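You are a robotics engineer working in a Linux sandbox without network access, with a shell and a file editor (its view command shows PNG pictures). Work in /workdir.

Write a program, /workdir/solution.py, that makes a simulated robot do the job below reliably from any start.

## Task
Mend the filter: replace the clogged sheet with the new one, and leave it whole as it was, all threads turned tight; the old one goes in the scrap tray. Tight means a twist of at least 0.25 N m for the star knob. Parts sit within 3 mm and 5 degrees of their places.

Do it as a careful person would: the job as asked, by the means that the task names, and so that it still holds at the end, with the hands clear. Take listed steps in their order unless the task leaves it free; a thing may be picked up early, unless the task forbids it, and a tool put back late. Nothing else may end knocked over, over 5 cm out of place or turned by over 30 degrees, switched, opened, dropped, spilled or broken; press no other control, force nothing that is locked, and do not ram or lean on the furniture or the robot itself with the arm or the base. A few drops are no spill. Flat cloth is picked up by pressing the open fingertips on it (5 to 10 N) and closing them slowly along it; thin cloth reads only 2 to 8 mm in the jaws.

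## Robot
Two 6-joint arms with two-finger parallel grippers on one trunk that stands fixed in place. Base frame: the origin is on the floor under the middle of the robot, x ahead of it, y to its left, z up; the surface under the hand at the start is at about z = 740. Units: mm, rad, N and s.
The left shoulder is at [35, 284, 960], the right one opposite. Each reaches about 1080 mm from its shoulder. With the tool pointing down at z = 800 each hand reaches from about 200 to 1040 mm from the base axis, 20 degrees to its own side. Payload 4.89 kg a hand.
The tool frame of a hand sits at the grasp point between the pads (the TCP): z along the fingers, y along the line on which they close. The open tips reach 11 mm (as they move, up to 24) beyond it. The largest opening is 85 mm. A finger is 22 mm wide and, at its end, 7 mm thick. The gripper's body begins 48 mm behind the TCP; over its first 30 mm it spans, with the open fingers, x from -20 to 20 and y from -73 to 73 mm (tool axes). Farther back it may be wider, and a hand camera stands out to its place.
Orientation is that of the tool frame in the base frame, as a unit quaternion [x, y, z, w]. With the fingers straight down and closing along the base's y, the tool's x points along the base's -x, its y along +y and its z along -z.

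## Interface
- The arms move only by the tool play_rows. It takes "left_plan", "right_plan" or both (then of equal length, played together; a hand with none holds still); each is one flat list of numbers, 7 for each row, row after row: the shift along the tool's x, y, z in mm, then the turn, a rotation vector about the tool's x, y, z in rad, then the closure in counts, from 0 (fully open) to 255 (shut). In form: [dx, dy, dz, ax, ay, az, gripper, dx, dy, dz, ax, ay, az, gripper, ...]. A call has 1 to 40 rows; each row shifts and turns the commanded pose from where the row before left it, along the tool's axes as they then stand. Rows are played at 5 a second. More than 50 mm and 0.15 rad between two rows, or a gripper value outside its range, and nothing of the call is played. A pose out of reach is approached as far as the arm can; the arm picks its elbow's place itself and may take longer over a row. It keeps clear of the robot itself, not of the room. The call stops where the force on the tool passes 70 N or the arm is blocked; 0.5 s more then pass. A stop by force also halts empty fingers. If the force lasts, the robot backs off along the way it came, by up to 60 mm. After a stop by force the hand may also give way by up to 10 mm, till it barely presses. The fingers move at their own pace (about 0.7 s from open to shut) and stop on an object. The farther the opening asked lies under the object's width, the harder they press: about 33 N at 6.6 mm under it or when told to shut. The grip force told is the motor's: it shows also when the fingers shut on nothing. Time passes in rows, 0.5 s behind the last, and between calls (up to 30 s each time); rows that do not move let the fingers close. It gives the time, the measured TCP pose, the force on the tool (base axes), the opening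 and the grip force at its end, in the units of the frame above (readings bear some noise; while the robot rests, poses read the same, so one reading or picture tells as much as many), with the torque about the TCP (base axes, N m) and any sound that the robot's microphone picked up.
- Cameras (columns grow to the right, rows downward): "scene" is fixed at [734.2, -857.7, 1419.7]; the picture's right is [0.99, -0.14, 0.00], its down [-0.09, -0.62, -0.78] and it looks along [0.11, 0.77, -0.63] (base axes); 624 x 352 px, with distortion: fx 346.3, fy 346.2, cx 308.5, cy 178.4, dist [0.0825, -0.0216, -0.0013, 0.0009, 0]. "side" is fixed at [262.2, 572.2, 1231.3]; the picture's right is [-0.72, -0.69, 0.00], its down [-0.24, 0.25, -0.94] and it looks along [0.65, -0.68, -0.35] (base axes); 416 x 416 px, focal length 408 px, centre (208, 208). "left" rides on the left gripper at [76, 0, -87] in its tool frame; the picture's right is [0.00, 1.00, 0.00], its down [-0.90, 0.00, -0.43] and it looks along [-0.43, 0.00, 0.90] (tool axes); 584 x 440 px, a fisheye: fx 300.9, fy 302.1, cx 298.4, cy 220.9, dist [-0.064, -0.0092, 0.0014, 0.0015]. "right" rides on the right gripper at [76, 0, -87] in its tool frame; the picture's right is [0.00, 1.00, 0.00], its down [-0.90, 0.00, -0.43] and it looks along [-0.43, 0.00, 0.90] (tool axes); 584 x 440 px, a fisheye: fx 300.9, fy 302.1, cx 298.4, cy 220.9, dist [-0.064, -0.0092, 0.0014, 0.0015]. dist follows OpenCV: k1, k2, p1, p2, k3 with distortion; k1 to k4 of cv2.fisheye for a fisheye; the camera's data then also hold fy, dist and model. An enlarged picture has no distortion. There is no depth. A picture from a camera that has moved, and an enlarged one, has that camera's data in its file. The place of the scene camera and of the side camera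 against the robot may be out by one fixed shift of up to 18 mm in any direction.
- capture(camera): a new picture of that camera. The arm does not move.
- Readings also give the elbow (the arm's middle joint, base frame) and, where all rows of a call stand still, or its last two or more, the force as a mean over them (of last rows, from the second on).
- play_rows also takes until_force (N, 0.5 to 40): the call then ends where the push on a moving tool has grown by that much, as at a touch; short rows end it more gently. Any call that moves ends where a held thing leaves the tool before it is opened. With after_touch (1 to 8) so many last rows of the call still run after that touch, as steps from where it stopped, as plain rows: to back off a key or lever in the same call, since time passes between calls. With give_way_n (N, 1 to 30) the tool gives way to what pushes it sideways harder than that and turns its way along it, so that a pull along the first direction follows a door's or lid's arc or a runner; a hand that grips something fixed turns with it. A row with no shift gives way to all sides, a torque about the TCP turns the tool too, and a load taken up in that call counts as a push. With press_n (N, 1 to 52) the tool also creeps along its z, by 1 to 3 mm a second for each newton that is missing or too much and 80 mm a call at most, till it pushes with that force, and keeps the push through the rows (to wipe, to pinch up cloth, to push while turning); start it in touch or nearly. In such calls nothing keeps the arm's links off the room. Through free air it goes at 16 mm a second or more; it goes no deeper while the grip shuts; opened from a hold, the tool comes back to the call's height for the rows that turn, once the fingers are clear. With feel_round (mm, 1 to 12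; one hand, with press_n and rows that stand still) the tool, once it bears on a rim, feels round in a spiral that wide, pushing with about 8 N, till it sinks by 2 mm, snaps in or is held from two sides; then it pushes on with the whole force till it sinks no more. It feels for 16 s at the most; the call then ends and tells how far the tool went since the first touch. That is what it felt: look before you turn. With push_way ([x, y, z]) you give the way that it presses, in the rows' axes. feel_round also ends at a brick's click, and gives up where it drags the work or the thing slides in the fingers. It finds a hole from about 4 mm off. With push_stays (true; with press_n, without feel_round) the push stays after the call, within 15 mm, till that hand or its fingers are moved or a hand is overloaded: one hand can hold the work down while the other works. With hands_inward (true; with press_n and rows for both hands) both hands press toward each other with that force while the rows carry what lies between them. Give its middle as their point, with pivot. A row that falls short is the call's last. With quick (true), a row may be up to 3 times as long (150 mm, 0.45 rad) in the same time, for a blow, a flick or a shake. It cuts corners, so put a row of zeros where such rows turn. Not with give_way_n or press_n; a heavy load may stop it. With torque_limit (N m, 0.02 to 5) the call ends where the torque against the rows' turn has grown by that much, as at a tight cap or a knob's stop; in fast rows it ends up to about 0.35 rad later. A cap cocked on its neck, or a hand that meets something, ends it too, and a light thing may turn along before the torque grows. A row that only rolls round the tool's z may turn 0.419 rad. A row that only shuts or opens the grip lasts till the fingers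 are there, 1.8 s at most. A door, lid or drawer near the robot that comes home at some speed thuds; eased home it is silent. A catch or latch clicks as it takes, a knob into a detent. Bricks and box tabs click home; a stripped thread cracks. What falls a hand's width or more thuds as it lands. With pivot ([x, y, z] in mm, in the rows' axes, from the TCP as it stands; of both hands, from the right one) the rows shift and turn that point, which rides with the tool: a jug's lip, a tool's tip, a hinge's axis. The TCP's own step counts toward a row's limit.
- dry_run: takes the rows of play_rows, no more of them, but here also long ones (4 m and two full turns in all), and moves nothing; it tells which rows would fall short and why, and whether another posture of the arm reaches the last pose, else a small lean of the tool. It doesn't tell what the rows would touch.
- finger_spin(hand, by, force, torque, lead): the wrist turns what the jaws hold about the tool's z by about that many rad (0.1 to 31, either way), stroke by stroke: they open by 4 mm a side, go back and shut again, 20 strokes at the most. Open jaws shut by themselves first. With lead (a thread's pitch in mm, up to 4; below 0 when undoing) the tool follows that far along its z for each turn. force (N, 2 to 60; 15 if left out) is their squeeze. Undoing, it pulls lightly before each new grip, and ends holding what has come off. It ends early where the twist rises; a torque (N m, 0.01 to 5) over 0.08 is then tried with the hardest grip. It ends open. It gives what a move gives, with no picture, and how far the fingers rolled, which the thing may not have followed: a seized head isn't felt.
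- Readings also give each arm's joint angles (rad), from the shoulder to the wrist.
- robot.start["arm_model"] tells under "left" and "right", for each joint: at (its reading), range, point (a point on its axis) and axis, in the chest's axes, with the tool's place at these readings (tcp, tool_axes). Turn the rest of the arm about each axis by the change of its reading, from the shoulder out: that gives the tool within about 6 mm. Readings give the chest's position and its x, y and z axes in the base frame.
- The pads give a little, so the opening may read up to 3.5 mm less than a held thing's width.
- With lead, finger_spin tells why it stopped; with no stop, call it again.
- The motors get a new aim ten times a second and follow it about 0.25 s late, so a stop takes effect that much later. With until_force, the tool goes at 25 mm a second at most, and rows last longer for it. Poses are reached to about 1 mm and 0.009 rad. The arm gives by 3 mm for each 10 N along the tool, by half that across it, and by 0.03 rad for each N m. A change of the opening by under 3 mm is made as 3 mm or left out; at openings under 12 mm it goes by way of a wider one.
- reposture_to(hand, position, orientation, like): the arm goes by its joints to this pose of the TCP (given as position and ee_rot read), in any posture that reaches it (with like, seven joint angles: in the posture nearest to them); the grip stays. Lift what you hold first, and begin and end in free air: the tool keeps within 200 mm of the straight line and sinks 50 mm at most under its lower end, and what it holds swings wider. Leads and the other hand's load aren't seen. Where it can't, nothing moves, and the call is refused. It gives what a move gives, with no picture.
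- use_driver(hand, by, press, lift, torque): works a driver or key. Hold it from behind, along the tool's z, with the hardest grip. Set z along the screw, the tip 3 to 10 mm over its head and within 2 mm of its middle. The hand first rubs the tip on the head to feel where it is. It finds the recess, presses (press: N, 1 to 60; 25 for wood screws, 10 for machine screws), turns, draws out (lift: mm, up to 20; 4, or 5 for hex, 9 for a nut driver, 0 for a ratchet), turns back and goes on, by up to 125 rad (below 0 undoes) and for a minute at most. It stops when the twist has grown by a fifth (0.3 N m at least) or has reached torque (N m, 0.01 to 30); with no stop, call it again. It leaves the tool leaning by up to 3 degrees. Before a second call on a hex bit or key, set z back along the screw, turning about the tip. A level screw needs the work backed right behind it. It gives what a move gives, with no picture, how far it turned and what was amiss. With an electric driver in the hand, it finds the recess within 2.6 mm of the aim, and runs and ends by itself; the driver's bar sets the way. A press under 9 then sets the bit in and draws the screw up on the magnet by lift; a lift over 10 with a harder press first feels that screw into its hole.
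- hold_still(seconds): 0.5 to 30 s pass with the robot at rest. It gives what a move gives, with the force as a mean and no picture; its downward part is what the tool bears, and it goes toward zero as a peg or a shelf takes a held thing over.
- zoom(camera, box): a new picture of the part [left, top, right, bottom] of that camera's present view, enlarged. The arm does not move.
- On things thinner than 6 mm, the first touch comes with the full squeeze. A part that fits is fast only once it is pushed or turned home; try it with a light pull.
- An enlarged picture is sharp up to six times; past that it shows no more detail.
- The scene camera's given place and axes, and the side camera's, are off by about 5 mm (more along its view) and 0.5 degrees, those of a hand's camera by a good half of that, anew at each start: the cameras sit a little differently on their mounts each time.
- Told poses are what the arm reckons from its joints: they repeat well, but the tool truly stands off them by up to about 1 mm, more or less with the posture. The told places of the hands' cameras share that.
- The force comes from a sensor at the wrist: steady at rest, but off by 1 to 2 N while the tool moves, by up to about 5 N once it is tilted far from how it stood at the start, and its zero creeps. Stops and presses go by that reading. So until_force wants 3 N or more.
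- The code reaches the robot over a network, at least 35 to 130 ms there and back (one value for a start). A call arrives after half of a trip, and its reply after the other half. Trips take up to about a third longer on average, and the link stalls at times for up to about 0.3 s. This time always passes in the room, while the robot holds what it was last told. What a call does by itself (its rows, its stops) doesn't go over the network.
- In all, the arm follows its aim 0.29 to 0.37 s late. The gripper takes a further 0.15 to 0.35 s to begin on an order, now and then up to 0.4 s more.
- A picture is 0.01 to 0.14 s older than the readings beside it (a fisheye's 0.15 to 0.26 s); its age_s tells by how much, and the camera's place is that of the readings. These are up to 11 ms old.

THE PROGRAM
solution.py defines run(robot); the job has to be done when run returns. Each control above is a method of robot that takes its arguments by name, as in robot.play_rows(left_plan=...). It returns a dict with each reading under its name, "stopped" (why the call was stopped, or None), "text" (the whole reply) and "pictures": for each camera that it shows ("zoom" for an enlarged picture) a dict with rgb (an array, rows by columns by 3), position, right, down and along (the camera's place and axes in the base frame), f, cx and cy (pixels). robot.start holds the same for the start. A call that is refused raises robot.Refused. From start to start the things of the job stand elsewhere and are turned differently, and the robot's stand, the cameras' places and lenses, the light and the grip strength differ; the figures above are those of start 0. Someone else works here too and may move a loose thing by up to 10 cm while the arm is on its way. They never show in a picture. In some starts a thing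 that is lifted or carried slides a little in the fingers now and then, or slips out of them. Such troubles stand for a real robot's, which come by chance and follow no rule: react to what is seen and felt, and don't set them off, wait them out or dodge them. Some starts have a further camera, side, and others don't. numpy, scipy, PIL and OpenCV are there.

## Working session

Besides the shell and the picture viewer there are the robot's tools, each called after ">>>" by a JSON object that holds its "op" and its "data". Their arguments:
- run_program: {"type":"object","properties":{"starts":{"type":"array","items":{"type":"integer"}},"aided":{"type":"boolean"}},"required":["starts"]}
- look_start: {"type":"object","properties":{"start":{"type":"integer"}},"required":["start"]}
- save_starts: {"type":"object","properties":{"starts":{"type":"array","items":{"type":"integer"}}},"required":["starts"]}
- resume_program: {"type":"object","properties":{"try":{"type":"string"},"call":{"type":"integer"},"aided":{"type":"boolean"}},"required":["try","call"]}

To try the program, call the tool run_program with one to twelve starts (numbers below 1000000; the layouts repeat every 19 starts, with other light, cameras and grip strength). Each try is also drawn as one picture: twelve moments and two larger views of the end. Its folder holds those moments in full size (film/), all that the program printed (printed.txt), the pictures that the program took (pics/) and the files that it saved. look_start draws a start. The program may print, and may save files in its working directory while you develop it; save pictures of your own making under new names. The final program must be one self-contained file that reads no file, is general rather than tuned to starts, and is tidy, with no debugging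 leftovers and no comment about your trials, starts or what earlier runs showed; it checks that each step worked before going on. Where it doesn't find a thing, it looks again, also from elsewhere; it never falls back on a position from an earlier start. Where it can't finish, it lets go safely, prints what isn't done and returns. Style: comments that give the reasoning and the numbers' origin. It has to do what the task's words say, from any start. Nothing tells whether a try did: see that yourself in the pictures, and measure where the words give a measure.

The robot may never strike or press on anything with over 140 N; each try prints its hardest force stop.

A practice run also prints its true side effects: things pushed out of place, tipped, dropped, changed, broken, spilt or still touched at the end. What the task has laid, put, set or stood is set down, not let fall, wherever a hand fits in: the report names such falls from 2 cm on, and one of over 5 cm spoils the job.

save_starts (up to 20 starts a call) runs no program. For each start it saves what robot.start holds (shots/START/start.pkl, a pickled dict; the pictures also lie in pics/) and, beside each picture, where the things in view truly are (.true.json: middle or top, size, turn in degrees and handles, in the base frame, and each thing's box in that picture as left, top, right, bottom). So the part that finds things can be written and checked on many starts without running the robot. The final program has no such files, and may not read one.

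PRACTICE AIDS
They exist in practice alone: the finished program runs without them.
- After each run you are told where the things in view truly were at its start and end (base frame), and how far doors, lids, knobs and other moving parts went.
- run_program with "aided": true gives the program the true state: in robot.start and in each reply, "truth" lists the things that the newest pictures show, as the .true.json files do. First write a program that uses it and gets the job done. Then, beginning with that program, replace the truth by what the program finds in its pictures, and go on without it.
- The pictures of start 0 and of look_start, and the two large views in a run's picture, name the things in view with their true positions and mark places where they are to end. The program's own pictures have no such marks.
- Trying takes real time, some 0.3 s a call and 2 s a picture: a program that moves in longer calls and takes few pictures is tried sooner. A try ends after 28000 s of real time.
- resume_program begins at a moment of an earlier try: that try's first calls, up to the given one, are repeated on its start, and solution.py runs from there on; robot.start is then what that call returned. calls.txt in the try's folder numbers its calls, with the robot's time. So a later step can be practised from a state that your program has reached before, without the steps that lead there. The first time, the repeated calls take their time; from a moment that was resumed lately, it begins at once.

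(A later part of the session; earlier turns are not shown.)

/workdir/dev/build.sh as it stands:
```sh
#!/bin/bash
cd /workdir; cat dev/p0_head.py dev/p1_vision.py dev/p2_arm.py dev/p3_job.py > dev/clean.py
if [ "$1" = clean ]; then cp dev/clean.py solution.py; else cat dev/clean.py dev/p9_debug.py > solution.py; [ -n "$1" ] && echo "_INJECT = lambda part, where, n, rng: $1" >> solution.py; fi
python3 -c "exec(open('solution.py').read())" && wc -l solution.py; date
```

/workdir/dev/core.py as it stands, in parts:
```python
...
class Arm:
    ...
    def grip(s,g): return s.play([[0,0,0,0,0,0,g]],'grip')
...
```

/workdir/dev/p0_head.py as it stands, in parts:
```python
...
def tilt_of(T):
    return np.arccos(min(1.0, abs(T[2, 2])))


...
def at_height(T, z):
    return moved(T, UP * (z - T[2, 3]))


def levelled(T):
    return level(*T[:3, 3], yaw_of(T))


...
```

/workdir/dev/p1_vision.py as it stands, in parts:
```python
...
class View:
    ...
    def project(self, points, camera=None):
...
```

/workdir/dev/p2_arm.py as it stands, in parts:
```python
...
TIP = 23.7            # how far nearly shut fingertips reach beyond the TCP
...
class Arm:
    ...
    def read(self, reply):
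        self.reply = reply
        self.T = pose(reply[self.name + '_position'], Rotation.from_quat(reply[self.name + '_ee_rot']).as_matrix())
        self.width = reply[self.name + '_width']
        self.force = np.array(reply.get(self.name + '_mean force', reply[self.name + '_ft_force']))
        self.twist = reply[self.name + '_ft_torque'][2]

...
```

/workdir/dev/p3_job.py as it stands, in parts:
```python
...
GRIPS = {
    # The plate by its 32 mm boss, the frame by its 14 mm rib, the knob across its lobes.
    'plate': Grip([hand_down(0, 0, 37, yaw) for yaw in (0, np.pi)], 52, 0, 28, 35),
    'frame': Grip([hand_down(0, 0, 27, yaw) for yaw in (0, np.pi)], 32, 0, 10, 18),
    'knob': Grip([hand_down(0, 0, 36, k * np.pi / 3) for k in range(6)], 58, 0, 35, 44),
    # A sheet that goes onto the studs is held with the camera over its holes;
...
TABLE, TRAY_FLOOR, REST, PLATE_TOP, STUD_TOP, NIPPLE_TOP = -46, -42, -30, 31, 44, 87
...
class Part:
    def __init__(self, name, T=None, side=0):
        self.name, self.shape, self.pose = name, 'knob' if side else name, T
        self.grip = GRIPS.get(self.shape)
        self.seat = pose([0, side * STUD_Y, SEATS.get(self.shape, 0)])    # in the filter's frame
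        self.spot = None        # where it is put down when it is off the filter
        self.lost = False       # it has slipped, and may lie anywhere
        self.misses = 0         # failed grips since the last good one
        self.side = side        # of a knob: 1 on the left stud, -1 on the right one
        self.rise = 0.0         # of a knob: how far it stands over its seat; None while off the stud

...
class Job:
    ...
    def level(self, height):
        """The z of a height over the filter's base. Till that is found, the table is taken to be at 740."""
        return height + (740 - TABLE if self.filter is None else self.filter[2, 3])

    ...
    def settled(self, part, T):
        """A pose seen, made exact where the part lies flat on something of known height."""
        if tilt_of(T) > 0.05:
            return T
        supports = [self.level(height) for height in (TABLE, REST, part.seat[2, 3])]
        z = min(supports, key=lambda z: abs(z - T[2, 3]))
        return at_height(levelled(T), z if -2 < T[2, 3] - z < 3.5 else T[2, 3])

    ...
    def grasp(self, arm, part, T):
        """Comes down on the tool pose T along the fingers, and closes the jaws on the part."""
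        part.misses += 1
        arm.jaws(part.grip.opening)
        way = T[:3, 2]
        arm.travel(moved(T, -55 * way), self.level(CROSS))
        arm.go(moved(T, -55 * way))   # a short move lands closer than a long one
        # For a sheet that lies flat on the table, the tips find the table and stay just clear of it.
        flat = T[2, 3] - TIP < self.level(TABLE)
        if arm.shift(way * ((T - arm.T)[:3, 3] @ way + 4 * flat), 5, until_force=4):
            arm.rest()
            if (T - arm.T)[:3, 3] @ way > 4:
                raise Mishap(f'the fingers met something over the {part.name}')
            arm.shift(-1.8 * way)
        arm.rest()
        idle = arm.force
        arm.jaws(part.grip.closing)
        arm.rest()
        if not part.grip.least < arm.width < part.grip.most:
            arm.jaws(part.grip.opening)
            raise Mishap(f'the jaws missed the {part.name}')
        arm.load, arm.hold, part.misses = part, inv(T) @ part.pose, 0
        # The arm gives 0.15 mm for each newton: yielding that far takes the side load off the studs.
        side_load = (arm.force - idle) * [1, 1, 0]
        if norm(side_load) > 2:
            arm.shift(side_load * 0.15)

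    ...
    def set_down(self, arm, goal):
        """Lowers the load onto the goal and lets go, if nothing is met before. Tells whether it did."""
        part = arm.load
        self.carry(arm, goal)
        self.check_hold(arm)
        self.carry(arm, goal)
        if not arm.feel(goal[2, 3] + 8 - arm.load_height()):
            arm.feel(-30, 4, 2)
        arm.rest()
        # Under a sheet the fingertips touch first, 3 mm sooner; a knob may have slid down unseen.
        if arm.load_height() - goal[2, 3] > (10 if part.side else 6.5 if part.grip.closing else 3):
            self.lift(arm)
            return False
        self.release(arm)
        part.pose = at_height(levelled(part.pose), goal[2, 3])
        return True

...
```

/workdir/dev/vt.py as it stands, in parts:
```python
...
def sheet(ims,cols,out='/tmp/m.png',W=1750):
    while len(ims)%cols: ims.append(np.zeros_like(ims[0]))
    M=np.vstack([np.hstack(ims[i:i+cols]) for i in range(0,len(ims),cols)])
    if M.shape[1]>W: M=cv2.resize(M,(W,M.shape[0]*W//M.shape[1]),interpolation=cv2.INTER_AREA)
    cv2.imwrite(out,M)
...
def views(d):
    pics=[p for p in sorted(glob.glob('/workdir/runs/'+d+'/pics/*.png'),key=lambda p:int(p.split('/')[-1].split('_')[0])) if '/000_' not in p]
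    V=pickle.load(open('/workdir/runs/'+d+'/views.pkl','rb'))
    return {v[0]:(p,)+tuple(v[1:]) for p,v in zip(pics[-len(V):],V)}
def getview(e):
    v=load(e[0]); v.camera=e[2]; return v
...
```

```bash
cd /workdir/dev; python3 - <<'E'
s=open('p3_job.py').read()
s=s.replace("for height in (TABLE, REST, part.seat[2, 3])]\n        z = min(supports, key=lambda z: abs(z - T[2, 3]))\n        return at_height(levelled(T), z if -2 < T[2, 3] - z < 3.5 else T[2, 3])",
"for height in (TABLE, TRAY_FLOOR, REST, part.seat[2, 3])]\n        seen = T[2, 3] - 1      # heights are seen about that much too high\n        z = min(supports, key=lambda z: abs(z - seen))\n        return at_height(levelled(T), z if abs(z - seen) < 2.5 else seen)")
s=s.replace("        if tilt_of(T) > 0.05:\n            return T\n","        if tilt_of(T) > 0.05 or part.side:\n            return T\n")
s=s.replace("flat = T[2, 3] - TIP < self.level(TABLE)","flat = part.is_sheet and T[2, 3] - TIP < self.level(TRAY_FLOOR)")
s=s.replace("6.5 if part.grip.closing else 3","6.5 if part.is_sheet else 3")
s=s.replace("        self.grip = GRIPS.get(self.shape)\n","        self.grip = GRIPS.get(self.shape)\n        self.is_sheet = name in ('old sheet', 'new sheet', 'screen')\n")
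open('p3_job.py','w').write(s)
E
cd /workdir; dev/build.sh "rng.random() < (0.15 if where == 'lift' else 0.35) and not part.side"
```

```text
1227 solution.py
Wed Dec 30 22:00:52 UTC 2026
```

>>> {"op": "run_program", "data": {"starts": [1,3,13,16,17,18], "aided": true}}

```text
start 1: the program ran to its end; ended at 1409 s after 827 calls; force stops 0; side effects: none; picture: runs/017_start1/film.png
truly, at the start (base frame, mm): new sheet middle [881.0, 352.0, 758.0], turned -65.0 degrees; hop screen middle [810.0, 0.0, 806.0], turned -90.0 degrees; filter frame middle [810.0, 0.0, 797.0], turned -90.0 degrees; pressure plate middle [810.0, 0.0, 840.0], turned -90.0 degrees; star knob middle [810.0, 68.0, 833.0], turned -90.0 degrees; star knob middle [810.0, -68.0, 833.0], turned -90.0 degrees; clogged sheet middle [810.0, 0.0, 788.0], turned -90.0 degrees; scrap tray top [830.0, -320.0, 744.0], turned -90.0 degrees; scrap tray middle [830.0, -320.0, 755.0], turned -90.0 degrees; sheet rest middle [791.0, 309.0, 748.0], turned -65.0 degrees
truly, at the end (base frame, mm): new sheet middle [810.0, -1.0, 788.0], turned -90.0 degrees; hop screen middle [809.0, 0.0, 806.0], turned -90.0 degrees; filter frame middle [809.0, 0.0, 797.0], turned -90.0 degrees; pressure plate middle [810.0, -1.0, 840.0], turned -90.0 degrees; star knob middle [810.0, 68.0, 833.0], turned 3.0 degrees; star knob middle [810.0, -68.0, 833.0], turned -26.0 degrees; clogged sheet middle [831.0, -321.0, 746.0], turned -90.0 degrees; scrap tray top [830.0, -320.0, 744.0], turned -90.0 degrees
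Mishap: the screen has left the fingers
Mishap: the screen has left the fingers
Mishap: the frame has left the fingers
Mishap: the old sheet has left the fingers
Mishap: the new sheet has left the fingers
Done.

start 3: the program ran to its end; ended at 1272 s after 753 calls; force stops 0; side effects: none; picture: runs/017_start3/film.png
truly, at the start (base frame, mm): new sheet middle [873.0, 308.0, 758.0], turned -89.0 degrees; hop screen middle [810.0, 50.0, 806.0], turned -90.0 degrees; filter frame middle [810.0, 50.0, 797.0], turned -90.0 degrees; pressure plate middle [810.0, 50.0, 840.0], turned -90.0 degrees; star knob middle [810.0, 118.0, 833.0], turned -90.0 degrees; star knob middle [810.0, -18.0, 833.0], turned -90.0 degrees; clogged sheet middle [810.0, 50.0, 788.0], turned -90.0 degrees; scrap tray top [830.0, -270.0, 744.0], turned -90.0 degrees; sheet rest middle [773.0, 307.0, 748.0], turned -89.0 degrees
truly, at the end (base frame, mm): new sheet middle [811.0, 50.0, 788.0], turned -90.0 degrees; hop screen middle [810.0, 51.0, 806.0], turned -90.0 degrees; filter frame middle [809.0, 50.0, 797.0], turned -90.0 degrees; pressure plate middle [809.0, 49.0, 840.0], turned -90.0 degrees; star knob middle [810.0, 118.0, 833.0], turned 8.0 degrees; star knob middle [810.0, -18.0, 833.0], turned -36.0 degrees; clogged sheet middle [831.0, -272.0, 746.0], turned -90.0 degrees; scrap tray top [830.0, -270.0, 744.0], turned -90.0 degrees; sheet rest middle [773.0, 307.0, 748.0], turned -89.0 degrees
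Mishap: the frame has left the fingers
Mishap: the plate has left the fingers
Done.

start 13: the program ran to its end; ended at 1295 s after 756 calls; force stops 0; side effects: none; picture: runs/017_start13/film.png
truly, at the start (base frame, mm): new sheet middle [894.0, 141.0, 758.0], turned -108.0 degrees; hop screen middle [860.0, -100.0, 806.0], turned -90.0 degrees; filter frame middle [860.0, -100.0, 797.0], turned -90.0 degrees; pressure plate middle [860.0, -100.0, 840.0], turned -90.0 degrees; star knob middle [860.0, -32.0, 833.0], turned -90.0 degrees; star knob middle [860.0, -168.0, 833.0], turned -90.0 degrees; clogged sheet middle [860.0, -100.0, 788.0], turned -90.0 degrees; scrap tray top [880.0, -420.0, 744.0], turned -90.0 degrees
truly, at the end (base frame, mm): new sheet middle [860.0, -100.0, 788.0], turned -90.0 degrees; hop screen middle [860.0, -101.0, 806.0], turned -90.0 degrees; filter frame middle [860.0, -101.0, 797.0], turned -90.0 degrees; pressure plate middle [860.0, -100.0, 840.0], turned -90.0 degrees; star knob middle [860.0, -32.0, 833.0], turned -20.0 degrees; star knob middle [860.0, -168.0, 833.0], turned -41.0 degrees; clogged sheet middle [882.0, -420.0, 746.0], turned -90.0 degrees; scrap tray top [880.0, -420.0, 744.0], turned -90.0 degrees
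Mishap: the screen has left the fingers
Mishap: the frame has left the fingers
Mishap: the new sheet has left the fingers
Done.

start 16: the program ran to its end; ended at 1705 s after 874 calls; force stops 0; side effects: none; picture: runs/017_start16/film.png
truly, at the start (base frame, mm): new sheet middle [882.0, 235.0, 758.0], turned -83.0 degrees; hop screen middle [810.0, -50.0, 806.0], turned -90.0 degrees; filter frame middle [810.0, -50.0, 797.0], turned -90.0 degrees; pressure plate middle [810.0, -50.0, 840.0], turned -90.0 degrees; star knob middle [810.0, 18.0, 833.0], turned -90.0 degrees; star knob middle [810.0, -118.0, 833.0], turned -90.0 degrees; clogged sheet middle [810.0, -50.0, 788.0], turned -90.0 degrees; scrap tray top [830.0, -370.0, 744.0], turned -90.0 degrees
truly, at the end (base frame, mm): 
Mishap: the left knob has left the fingers
Mishap: the frame has left the fingers
Mishap: the plate has left the fingers
Mishap: the left knob does not go onto its stud
Mishap: the left knob does not go onto its stud
Mishap: the left knob does not go onto its stud
Mishap: the left knob does not go onto its stud
Mishap: the left knob does not go onto its stud
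Mishap: the left knob does not go onto its stud
Mishap: the left knob does not go onto its stud
Not done: it went wrong time after time

start 17: the program ran to its end; ended at 1355 s after 791 calls; force stops 0; side effects: none; picture: runs/017_start17/film.png
truly, at the start (base frame, mm): new sheet middle [879.0, 169.0, 758.0], turned -74.0 degrees; hop screen middle [860.0, -50.0, 806.0], turned -90.0 degrees; filter frame middle [860.0, -50.0, 797.0], turned -90.0 degrees; pressure plate middle [860.0, -50.0, 840.0], turned -90.0 degrees; star knob middle [860.0, 18.0, 833.0], turned -90.0 degrees; star knob middle [860.0, -118.0, 833.0], turned -90.0 degrees; clogged sheet middle [860.0, -50.0, 788.0], turned -90.0 degrees; scrap tray top [880.0, -370.0, 744.0], turned -90.0 degrees; sheet rest middle [783.0, 142.0, 748.0], turned -74.0 degrees; scrap tray middle [880.0, -370.0, 755.0], turned -90.0 degrees
truly, at the end (base frame, mm): new sheet middle [860.0, -50.0, 788.0], turned -90.0 degrees; hop screen middle [860.0, -50.0, 806.0], turned -90.0 degrees; filter frame middle [860.0, -50.0, 797.0], turned -90.0 degrees; pressure plate middle [859.0, -50.0, 840.0], turned -90.0 degrees; star knob middle [860.0, 18.0, 833.0], turned 0.0 degrees; star knob middle [860.0, -118.0, 833.0], turned -38.0 degrees; clogged sheet middle [880.0, -371.0, 746.0], turned -90.0 degrees; scrap tray top [880.0, -370.0, 744.0], turned -90.0 degrees
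Mishap: the frame has left the fingers
Mishap: the new sheet has left the fingers
Mishap: the screen has left the fingers
Mishap: the plate has left the fingers
Done.

start 18: the program ran to its end; ended at 1265 s after 748 calls; force stops 0; side effects: none; picture: runs/017_start18/film.png
truly, at the start (base frame, mm): new sheet middle [848.0, 270.0, 758.0], turned -84.0 degrees; hop screen middle [810.0, 0.0, 806.0], turned -90.0 degrees; filter frame middle [810.0, 0.0, 797.0], turned -90.0 degrees; pressure plate middle [810.0, 0.0, 840.0], turned -90.0 degrees; star knob middle [810.0, 68.0, 833.0], turned -90.0 degrees; star knob middle [810.0, -68.0, 833.0], turned -90.0 degrees; clogged sheet middle [810.0, 0.0, 788.0], turned -90.0 degrees; scrap tray top [830.0, -320.0, 744.0], turned -90.0 degrees; sheet rest middle [748.0, 259.0, 748.0], turned -84.0 degrees
truly, at the end (base frame, mm): new sheet middle [811.0, 1.0, 788.0], turned -90.0 degrees; hop screen middle [809.0, 0.0, 806.0], turned -90.0 degrees; filter frame middle [811.0, 0.0, 797.0], turned -90.0 degrees; pressure plate middle [811.0, 0.0, 840.0], turned -90.0 degrees; star knob middle [810.0, 68.0, 833.0], turned 7.0 degrees; star knob middle [810.0, -68.0, 833.0], turned -36.0 degrees; clogged sheet middle [830.0, -320.0, 746.0], turned -90.0 degrees; scrap tray top [830.0, -320.0, 744.0], turned -90.0 degrees; sheet rest middle [748.0, 259.0, 748.0], turned -84.0 degrees
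Mishap: the old sheet has left the fingers
Mishap: the frame has left the fingers
Done.
```

```bash
cd /workdir; grep -B14 -A26 -m1 '^!!' runs/017_start16/log.txt | cut -c1-220 | grep -v '^== \(check\|carry\)'; echo; grep -h -E '^\*\*|detect_fallen' runs/017_start*/log.txt | cut -c1-170
```

```text
          ~ star knob [([810.0, 18.0, 842.0], -86.0, 0), ([750.0, -561.0, 756.0], 38.0, 0)]
  #183 342s l 13r [ 0.    0.   -0.54  0.    0.   -5.24] g255 > [809.9, 18.1, 863.3] q 3.016 F [-0.9, -0.7, 0.7] M 0.0 w 40.8 41.8  
          ~ star knob [([810.0, 18.0, 854.0], -86.0, 0), ([750.0, -561.0, 756.0], 38.0, 0)]
  #184 344s l 4r [  0.01   0.05 -12.     0.     0.     0.  ] g255 until_f=6 > [809.8, 17.9, 874.7] q 3.016 F [-0.1, -0.2, -0.1] M 0.01 w 40.8 41.9  
== lift left
          ~ star knob [([810.0, 18.0, 859.0], -86.0, 0), ([750.0, -561.0, 756.0], 38.0, 0)]
  #185 345s l 1r [ 0.01  0.03 -4.72  0.    0.    0.  ] g255 until_f=18 > [809.8, 18.1, 880.2] q 3.016 F [-0.2, 0.1, 0.2] M -0.02 w 40.8 41.0  
   hold left knob [ 0.  0. 36.] [  0.    -0.   314.16]
== put_aside left
== set_down left 
          ~ star knob [([673.0, -12.0, 757.0], 252.0, 179), ([750.0, -561.0, 756.0], 38.0, 0)]
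  #186 347s l 6r [-199.86  -12.29   -0.07    0.01   -0.     -0.05] g255 > [639.8, 109.5, 879.4] q 3.021 F [-1.0, 0.0, 0.6] M 0.0 w 0.0 16.4 STOP in row 6 (left hand): the held thing left the tool; the commanded pose is n
!! carry Mishap('the left knob has left the fingers')
!! set_down Mishap('the left knob has left the fingers')
!! put_aside Mishap('the left knob has left the fingers')
!! take_off Mishap('the left knob has left the fingers')
== let_go right
== let_go left
          ~ star knob [([672.0, -13.0, 756.0], 250.0, 180), ([750.0, -561.0, 756.0], 38.0, 0)]
  #187 348s l 1r [0. 0. 0. 0. 0. 0.] g80 > [639.8, 109.5, 879.5] q 3.021 F [-0.66, -0.12, 0.66] M 0.01 w 58.4 0.1  
  #188 350s l 4r [  0.02  -0.07 -16.8    0.     0.     0.  ] g80 until_f=10 > [639.5, 109.7, 895.9] q 3.021 F [-0.4, 0.5, 0.5] M 0.0 w 58.4 0.1  
== find left knob
== look_from left 
  #189 351s l 1r [  0.03  -0.11 -25.4    0.    -0.     0.  ] g80 > [639.5, 109.6, 921.8] q 3.021 F [-1.0, 0.0, -0.2] M -0.01 w 58.4 0.1  
  #190 353s l 7r [0.   0.   0.   0.   0.   2.74] g80 > [639.6, 109.5, 922.0] q 0.274 F [-1.2, 0.1, 0.1] M 0.0 w 58.4 0.1  
  #191 354s l 2r [-20.6    0.41 -67.91   0.     0.01  -0.01] g80 > [660.6, 110.0, 989.7] q 0.279 F [-1.4, -0.4, 1.0] M -0.02 w 58.4 0.0  
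  #192 356s l 1r [0. 0. 0. 0. 0. 0.] g0 > [660.7, 110.0, 989.7] q 0.279 F [-1.24, -0.22, 1.11] M -0.02 w 85.1 0.1  
  #193 357s l still > [660.7, 110.0, 989.7] q 0.279 F [-1.19, -0.21, 1.08] M -0.01 w 85.1 0.0  
  #194 capture left
    detect_fallen knob (661.7 -1.7 737.7 y-50.9 t0.135) [663.37  -3.1  754.1 ] [([672.0, -13.0, 756.0], 250.0, 180), ([750.0, -561.0, 756.0], 38.0, 0)]
== take_off left knob
== park left knob
== take left knob 
  #195 361s l 2r [0.   0.   0.   0.   0.   0.71] g0 > [660.8, 110.0, 989.8] q -0.435 F [-1.0, 0.0, 0.4] M -0.01 w 85.1 0.1  
  #196 362s l 4r [-108.39  -82.46   63.39    0.01    0.13    0.17] g0 > [677.1, -23.5, 920.5] q -0.426 F [-2.1, -0.6, 1.2] M -0.03 w 85.1 0.1  
  #197 366s l 16r [-9.9  2.4 76.4 -0.   0.   0. ] g0 until_f=8 > [677.8, -22.6, 843.5] q -0.424 F [-1.8, -0.3, 1.8] M 0.0 w 85.1 0.1  
  #198 367s l still > [677.8, -22.6, 843.7] q -0.424 F [-1.79, -0.19, 1.97] M 0.0 w 85.1 0.1  
  #199 capture left
    search knob r20 (664.8 -5.5 737.1 y-50.8 t0.135) 0.58

** injected drop screen carry (767.2 0.6 845.7 y0.1 t0.012)
    detect_fallen screen (626.6 -2.0 742.8 y7.3 t0.070) [626.76  -2.   744.77] [([626.0, -2.0, 742.0], 7.0, 0)]
    detect_fallen screen (622.4 -2.8 742.5 y7.4 t0.018) [622.41  -2.78 744.48] [([623.0, -2.0, 742.0], 8.0, 0)]
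** injected drop frame lift (809.6 0.3 835.5 y0.2 t0.002)
    detect_fallen frame (809.9 1.0 790.6 y-0.0 t0.003) [809.89   1.01 797.6 ] [([809.0, 1.0, 797.0], 0.0, 0)]
** injected drop old sheet carry (826.2 -280.7 844.9 y0.1 t0.006)
    detect_fallen old sheet (822.8 -283.3 758.4 y1.0 t0.162) [ 822.85 -283.64  760.42] [([823.0, -283.0, 760.0], 1.0, 9)]
** injected drop new sheet carry (859.8 259.7 843.8 y25.3 t0.007)
    detect_fallen new sheet (856.7 257.1 754.2 y25.9 t0.145) [856.85 256.88 756.17] [([857.0, 256.0, 754.0], 26.0, 8)]
** injected drop screen carry (777.8 -100.6 843.5 y0.3 t0.014)
    detect_fallen screen (731.5 -101.8 774.0 y0.4 t0.415) [ 730.65 -101.84  775.88] [([731.0, -101.0, 774.0], 0.0, 23)]
** injected drop frame carry (838.4 -148.2 842.3 y0.2 t0.004)
    detect_fallen frame (837.9 -148.2 791.0 y0.7 t0.009) [ 837.9  -148.25  798.03] [([838.0, -148.0, 797.0], 1.0, 0)]
** injected drop new sheet lift (892.6 139.2 811.0 y-18.1 t0.002)
    detect_fallen new sheet (891.1 139.0 757.1 y-17.9 t0.018) [891.16 139.03 759.15] [([893.0, 140.0, 758.0], -18.0, 0)]
    detect_fallen knob (661.7 -1.7 737.7 y-50.9 t0.135) [663.37  -3.1  754.1 ] [([672.0, -13.0, 756.0], 250.0, 180), ([750.0, -561.0, 756.0], 38.0, 0)]
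** injected drop frame carry (647.4 -406.2 846.4 y-0.3 t0.010)
    detect_fallen frame (647.5 -406.4 745.5 y-0.7 t0.036) [ 647.47 -406.65  752.51] [([810.0, -50.0, 797.0], 0.0, 0)]
** injected drop plate lift (633.7 -243.2 823.7 y-0.1 t0.006)
    detect_fallen plate (633.8 -243.1 739.7 y0.0 t0.012) [ 634.12 -242.97  772.19] [([810.0, -50.0, 840.0], 0.0, 0)]
    detect_fallen knob (640.6 111.6 729.3 y-18.0 t0.069) [639.43 111.63 745.76] [([639.0, 112.0, 759.0], -77.0, 173), ([750.0, -561.0, 756.0], 38.0, 0)]
    detect_fallen knob (635.0 113.5 729.7 y-14.5 t0.080) [633.65 113.61 746.11] [([635.0, 113.0, 758.0], -74.0, 176), ([810.0, -118.0, 833.0], 44.0, 0)]
    detect_fallen knob (637.4 113.4 728.5 y-25.1 t0.063) [636.4  113.43 744.92] [([637.0, 113.0, 758.0], -86.0, 177), ([810.0, -118.0, 833.0], 44.0, 0)]
    detect_fallen knob (636.8 112.8 728.7 y-15.3 t0.061) [635.76 112.9  745.17] [([636.0, 113.0, 756.0], -75.0, 180), ([810.0, -118.0, 833.0], 44.0, 0)]
    detect_fallen knob (636.3 113.5 728.4 y-15.4 t0.063) [635.24 113.66 744.84] [([637.0, 113.0, 758.0], -75.0, 176), ([810.0, -118.0, 833.0], 44.0, 0)]
    detect_fallen knob (635.9 113.3 729.8 y-17.0 t0.073) [634.71 113.5  746.25] [([635.0, 114.0, 756.0], -76.0, 180), ([810.0, -118.0, 833.0], 44.0, 0)]
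    detect_fallen knob (635.6 113.9 728.9 y-20.7 t0.056) [634.72 113.97 745.38] [([636.0, 114.0, 758.0], -80.0, 176), ([810.0, -118.0, 833.0], 44.0, 0)]
** injected drop frame carry (807.2 -166.6 843.3 y-0.2 t0.005)
    detect_fallen frame (784.8 -158.5 772.1 y23.0 t0.432) [ 782.64 -160.46  778.44] [([783.0, -161.0, 778.0], 26.0, 25)]
** injected drop new sheet carry (867.4 52.8 845.6 y16.1 t0.001)
    detect_fallen new sheet (871.2 77.8 794.2 y27.2 t0.583) [871.23  78.9  795.89] [([871.0, 79.0, 795.0], 37.0, 33)]
** injected drop screen lift (687.8 -50.0 835.4 y-0.3 t0.007)
    detect_fallen screen (684.1 -50.4 741.3 y0.2 t0.021) [684.09 -50.36 743.3 ] [([685.0, -50.0, 742.0], 0.0, 0)]
** injected drop plate lift (684.2 -241.1 780.8 y0.2 t0.002)
    detect_fallen plate (684.7 -240.9 739.3 y0.1 t0.023) [ 685.46 -240.84  771.84] [([685.0, -241.0, 772.0], 0.0, 0)]
    detect_fallen knob (710.8 253.9 737.5 y173.9 t0.143) [713.17 254.15 753.88] [([714.0, 254.0, 756.0], 113.0, 0), ([860.0, -118.0, 833.0], 52.0, 0)]
** injected drop plate lift (810.6 0.1 823.2 y-0.2 t0.004)
** injected drop old sheet carry (828.4 -294.3 844.0 y-0.2 t0.003)
    detect_fallen old sheet (825.8 -293.4 744.2 y-0.4 t0.007) [ 825.81 -293.43  746.2 ] [([826.0, -293.0, 746.0], 0.0, 0)]
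** injected drop frame carry (760.5 -104.5 843.0 y0.0 t0.003)
    detect_fallen frame (695.9 -95.9 758.3 y36.7 t0.142) [694.94 -95.84 765.22] [([695.0, -96.0, 764.0], 36.0, 8)]
** injected drop frame carry (700.1 -195.2 843.5 y-0.2 t0.005)
    detect_fallen frame (695.9 -196.3 773.5 y-2.2 t0.070) [ 696.34 -196.45  780.47] [([697.0, -196.0, 780.0], -2.0, 4)]
** injected drop plate carry (683.1 -89.8 846.2 y0.2 t0.003)
    detect_fallen plate (681.5 -89.5 755.9 y-2.0 t0.182) [681.03 -83.63 787.84] [([681.0, -83.0, 789.0], -2.0, 10)]
```

View /workdir/runs/017_start16/film.png

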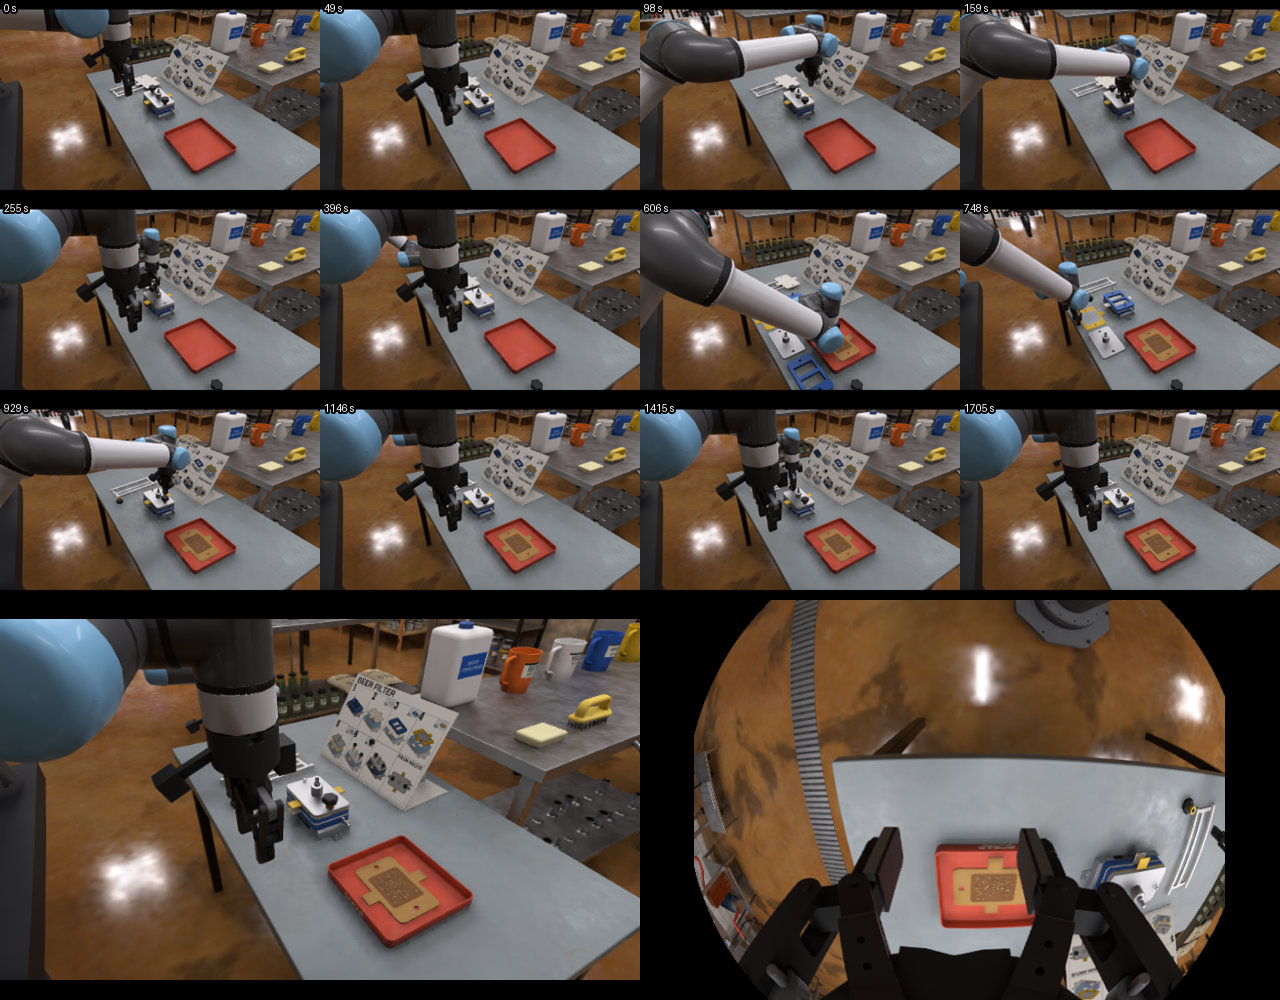

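```bash
cd /workdir; python3 - <<'E'
exec(open('/workdir/dev/vt.py').read())
V=views('017_start16'); ims=[]
print(list(V)[14:22], list(V)[-6:])
for n in [194,199]+list(V)[-2:]:
    e=V[n]; v=getview(e); c=np.array(e[4]['star knob'][0]['centre'],float); p=v.project(c); x,y=int(p[0]),int(p[1])
    if not(60<x<520 and 60<y<380): continue
    im=cv2.resize(v.lens['rgb'][y-60:y+60,x-60:x+60,::-1],None,fx=3,fy=3,interpolation=cv2.INTER_CUBIC); ims.append(im)
    hsv=cv2.cvtColor(v.light,cv2.COLOR_RGB2HSV)[y-60:y+60,x-60:x+60]; m=(hsv[...,1]>.4)&(hsv[...,0]>20)&(hsv[...,0]<70)
    print(n,c,m.sum(),np.percentile(hsv[m],[5,50,95],axis=0).T if m.any() else '')
    ims.append(cv2.resize(np.uint8(255*np.dstack([v.colours[k][y-60:y+60,x-60:x+60] for k in ('black','yellow','brown')])),None,fx=3,fy=3))
sheet(ims,4)
E
grep -B12 -m1 "detect_fallen knob" runs/017_start17/log.txt | cut -c1-200; grep -B16 -m2 "^!! .* screen has left" runs/017_start1/log.txt | tail -0; awk '/detect_fallen screen/{c++} c==1' runs/017_start1/log.txt | cut -c1-200 | grep -v "^==" | head -30
```

```text
[199, 221, 231, 234, 247, 257, 260, 273] [805, 809, 812, 842, 846, 849]
194 [672. -13. 756.] 427 [[28.73 36.49 37.78]
 [ 0.43  0.58  0.87]
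 [ 0.21  0.73  1.45]]
199 [672. -13. 756.] 1156 [[27.67 35.54 36.76]
 [ 0.49  0.65  0.88]
 [ 0.08  0.79  1.09]]
846 [636. 114. 758.] 394 [[30.84 36.81 37.98]
 [ 0.44  0.59  0.78]
 [ 0.28  1.01  1.45]]
849 [636. 114. 758.] 1532 [[28.05 36.08 37.75]
 [ 0.47  0.65  0.89]
 [ 0.11  0.99  1.47]]
  #650 1105s l 15r [-0.41 -0.21 74.4   0.   -0.    0.  ] g124 until_f=8 > [689.7, 213.0, 845.3] q 0.005 F [-0.1, -1.3, 0.8] M 0.04 w 43.2 0.0  
  #651 1106s l still > [689.7, 213.0, 845.4] q 0.005 F [0.16, -1.34, 0.63] M 0.03 w 43.2 0.0  
  #652 capture left
    search knob r20 (646.7 202.4 740.1 y-169.0 t0.000) 0.07
    search knob r140 (702.5 251.6 740.1 y-169.0 t0.000) 0.42
    fit knob (706.3 253.9 740.1 y-167.8 t0.000) share 0.35 n14  centre [706.27 253.87 756.61] truth [([714.0, 254.0, 756.0], 113.0, 0), ([860.0, -118.0, 833.0], 52.0, 0)]
== find left knob
== look_from left 
  #653 1108s l 4r [  13.97    5.19 -144.6     0.      0.     -0.11] g124 > [675.7, 219.7, 990.4] q 0.099 F [0.1, -1.7, -0.2] M 0.03 w 43.2 0.0  
  #654 1110s l 1r [0. 0. 0. 0. 0. 0.] g0 > [675.7, 219.6, 990.4] q 0.106 F [0.28, -1.64, 0.09] M 0.01 w 85.2 0.1  
  #655 1111s l still > [675.7, 219.6, 990.4] q 0.106 F [0.27, -1.63, 0.08] M 0.02 w 85.2 0.1  
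  #656 capture left
    detect_fallen knob (710.8 253.9 737.5 y173.9 t0.143) [713.17 254.15 753.88] [([714.0, 254.0, 756.0], 113.0, 0), ([860.0, -118.0, 833.0], 52.0, 0)]
    detect_fallen screen (626.6 -2.0 742.8 y7.3 t0.070) [626.76  -2.   744.77] [([626.0, -2.0, 742.0], 7.0, 0)]
  #251 439s l 2r [0.   0.   0.   0.   0.   0.69] g0 > [787.1, 1.6, 989.6] q -0.333 F [0.2, -0.3, -0.4] M 0.02 w 85.3 0.0  
  #252 442s l 11r [416.58 286.09 -91.2   -0.     0.    -0.69] g0 > [499.2, 429.2, 1080.7] q -0.328 F [0.2, -0.1, -0.4] M 0.02 w 85.3 0.0  
  #253 444s r 7r [ 0.    0.    0.    0.    0.   -2.48] g101 > [500.9, -430.2, 1079.4] q -2.82 F [0.5, 0.6, 0.6] M 0.0 w 51.1 0.2  
  #254 447s r 10r [ -35.44 -418.7   157.12   -0.03   -0.06   -0.78] g101 > [589.1, -8.3, 920.6] q -2.819 F [-0.2, -0.3, 1.2] M -0.01 w 51.1 0.0  
  #255 451s r 17r [ 5.26  0.03 81.99  0.   -0.    0.  ] g101 until_f=8 > [588.7, -8.2, 839.1] q -2.82 F [0.3, -0.6, 1.0] M 0.01 w 51.1 0.0  
  #256 452s r still > [588.8, -8.2, 839.1] q -2.82 F [0.1, -0.53, 1.06] M 0.01 w 51.1 0.0  
  #257 capture right
    search screen r20 (626.6 -2.0 742.8 y7.5 t0.070) 0.70
    fit screen (626.5 -2.4 741.0 y7.1 t0.001) share 0.92 n376  centre [626.55  -2.45 743.  ] truth [([626.0, -2.0, 742.0], 7.0, 0)]
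  #258 454s r 1r [0. 0. 0. 0. 0. 0.] g124 > [588.8, -8.2, 839.2] q -2.82 F [0.08, -0.56, 1.05] M 0.0 w 43.2 0.0  
  #259 456s r 9r [-32.88  -1.06  24.79  -0.     0.07   0.  ] g124 until_f=8 > [555.2, -11.5, 815.9] q -2.784 F [0.6, 0.2, 0.5] M 0.0 w 43.2 0.0  
  #260 457s r 1r [-0.08 -0.15  0.2  -0.    0.   -0.  ] g124 > [555.4, -11.4, 815.9] q -2.784 F [1.0, 0.0, 0.7] M 0.0 w 43.2 0.1  
  #261 460s r 12r [ 0.11  0.13 59.2   0.    0.    0.  ] g124 until_f=4 > [555.2, -11.0, 761.8] q -2.782 F [0.4, 0.0, 1.6] M 0.01 w 43.2 0.1 STOP in row 12 (right hand): the force on the tool changed b
  #262 461s r still > [555.2, -11.0, 761.9] q -2.784 F [0.56, 0.01, 1.4] M 0.02 w 43.2 0.1  
  #263 462s r 1r [-0.  -0.  -1.8  0.   0.   0. ] g124 > [555.0, -10.9, 763.9] q -2.784 F [0.8, 0.4, 0.7] M 0.0 w 43.2 0.1  
  #264 463s r still > [555.1, -10.8, 764.0] q -2.784 F [0.74, 0.31, 0.76] M 0.0 w 43.2 0.1  
  #265 465s r 1r [0. 0. 0. 0. 0. 0.] g174 > [555.1, -10.9, 764.1] q -2.787 F [0.77, 0.05, 1.17] M 0.0 w 29.9 18.4  
  #266 466s r still > [555.1, -10.9, 764.1] q -2.787 F [0.7, 0.0, 1.17] M -0.02 w 29.9 18.2  
          ~ hop screen [([623.0, -2.0, 742.0], 8.0, 0)]
  #267 469s r 20r [  0.17   0.41 -99.9    0.     0.     0.  ] g174 until_f=18 > [554.6, -11.1, 824.7] q -2.787 F [0.6, -0.7, 0.4] M 0.0 w 25.6 0.0 STOP in row 13 (right hand): the held thing left the 
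!! lift Mishap('the screen has left the fingers')
!! take Mishap('the screen has left the fingers')
!! park Mishap('the screen has left the fingers')
  #268 470s r 1r [0. 0. 0. 0. 0. 0.] g124 > [554.6, -11.1, 825.0] q -2.787 F [0.67, -0.46, 0.44] M 0.0 w 43.6 0.1  
  #269 474s r 15r [  0.12   0.29 -71.     0.     0.     0.  ] g124 until_f=10 > [554.1, -11.1, 894.6] q -2.787 F [0.8, -0.3, 0.6] M -0.01 w 43.6 0.0  
  #270 475s r 1r [  0.05   0.11 -26.4    0.     0.     0.  ] g124 > [554.3, -11.6, 921.4] q -2.787 F [0.4, -0.5, 0.7] M 0.0 w 43.6 0.1  
  #271 477s r 8r [0.   0.   0.   0.   0.   3.22] g124 > [554.6, -11.4, 921.6] q 0.428 F [0.5, -0.1, 0.8] M 0.0 w 43.6 0.0  
  #272 478s r 3r [-91.63   5.94 -68.54  -0.    -0.     0.05] g124 > [645.3, -2.0, 990.0] q 0.438 F [0.0, -0.5, 0.7] M 0.0 w 43.6 0.1  
  #273 481s r 1r [0. 0. 0. 0. 0. 0.] g0 > [645.2, -1.9, 990.2] q 0.438 F [0.08, -0.52, 0.67] M 0.0 w 85.3 0.1  
```

View /tmp/m.png

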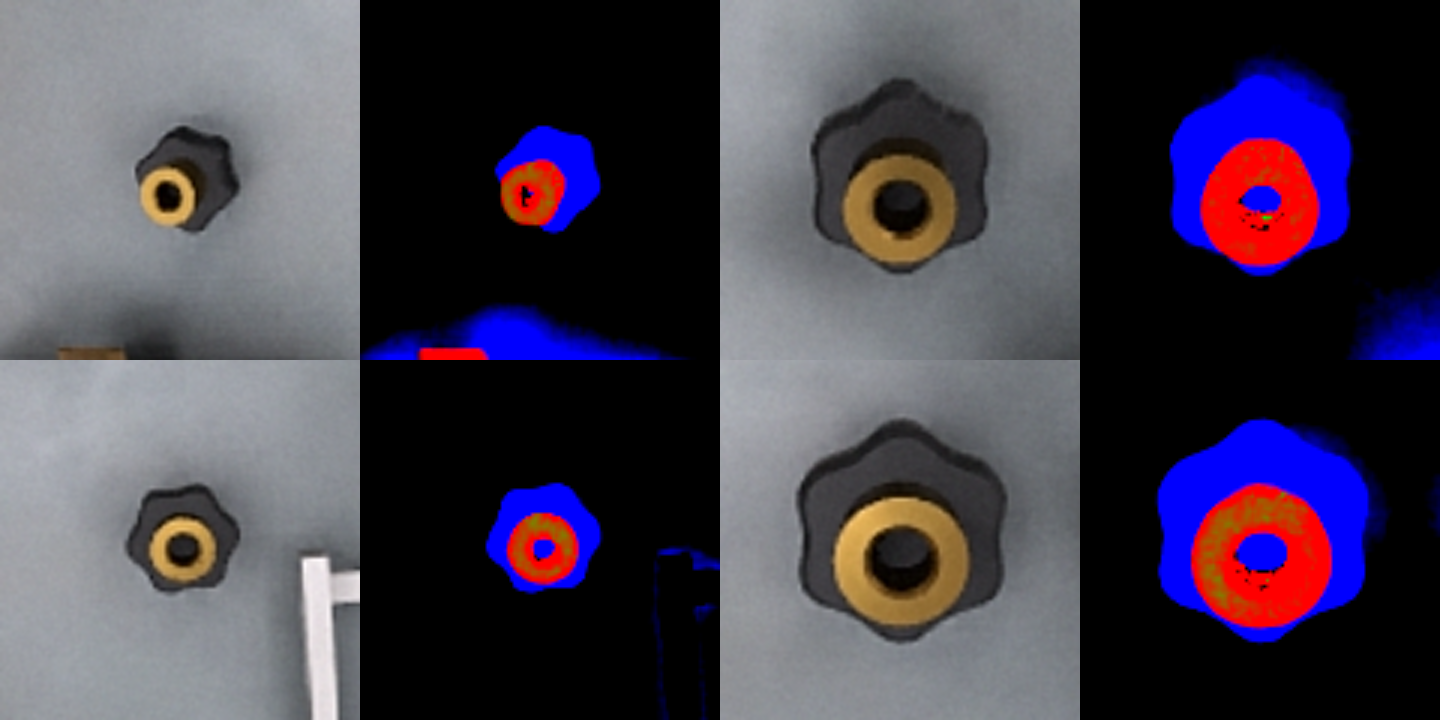

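```bash
cd /workdir; ls; ls dev; wc -l dev/p*.py; cat dev/build.sh; cat dev/p0_head.py
```

```text
dev
pics
runs
shots
solution.py
start0
build.sh
cam.py
clean.py
core.py
e1.py
e10.py
e11.py
e2.py
e3.py
e4.py
e5.py
e6.py
e7.py
e8.py
e9.py
last.sh
mont.py
p0_head.py
p1_v1.py
p1_vision.py
p2_arm.py
p2_v1.py
p3_job.py
p3_v1.py
p3_v2.py
p9_debug.py
tight.py
vt.py
    86 dev/p0_head.py
   230 dev/p1_v1.py
   279 dev/p1_vision.py
   133 dev/p2_arm.py
   126 dev/p2_v1.py
   645 dev/p3_job.py
   531 dev/p3_v1.py
   574 dev/p3_v2.py
    83 dev/p9_debug.py
  2687 total
#!/bin/bash
cd /workdir; cat dev/p0_head.py dev/p1_vision.py dev/p2_arm.py dev/p3_job.py > dev/clean.py
if [ "$1" = clean ]; then cp dev/clean.py solution.py; else cat dev/clean.py dev/p9_debug.py > solution.py; [ -n "$1" ] && echo "_INJECT = lambda part, where, n, rng: $1" >> solution.py; fi
python3 -c "exec(open('solution.py').read())" && wc -l solution.py; date
from itertools import chain, product

import cv2
import numpy as np
from numpy.linalg import inv, norm
from scipy.optimize import least_squares
from scipy.spatial.transform import Rotation

UP = np.array([0.0, 0.0, 1.0])


class Mishap(Exception):
    """Something went otherwise than expected; the step may be tried anew."""


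class Trouble(Exception):
    """A step that cannot be done."""


# ---------------------------------------------------------------- poses


def pose(position, rotation=np.eye(3)):
    """A 4 x 4 transform."""
    T = np.eye(4)
    T[:3, :3], T[:3, 3] = rotation, position
    return T


def turn(vector):
    return Rotation.from_rotvec(vector).as_matrix()


def turn_between(A, B):
    """The rotation vector from pose A to pose B, in A's axes."""
    return Rotation.from_matrix(A[:3, :3].T @ B[:3, :3]).as_rotvec()


def level(x, y, z, yaw=0.0):
    return pose([x, y, z], turn(UP * yaw))


def yaw_of(T):
    return np.arctan2(T[1, 0], T[0, 0])


def tilt_of(T):
    return np.arccos(min(1.0, abs(T[2, 2])))


def moved(T, shift):
    """T shifted along the base's axes."""
    return pose(T[:3, 3] + shift, T[:3, :3])


def at_height(T, z):
    return moved(T, UP * (z - T[2, 3]))


def levelled(T):
    return level(*T[:3, 3], yaw_of(T))


def nudged(T, step):
    """T shifted by step[:3] and turned by step[3:], in its own axes."""
    return T @ pose(step[:3], turn(step[3:]))


def apply(T, points):
    return points @ T[:3, :3].T + T[:3, 3]


def apart(A, B):
    return norm(A[:3, 3] - B[:3, 3])


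def best_of(scored):
    """The (score, thing) pair with the highest score."""
    return max(scored, key=lambda pair: pair[0])


def hand_down(x, y, z, yaw=0.0, lean=0.0):
    """A tool pose with the fingers down. At yaw 0 the camera is on the robot's
    side; a lean swings the fingertips away from the camera's side."""
    return level(x, y, z, yaw) @ pose([0, 0, 0], turn([0, np.pi - lean, 0]))
```

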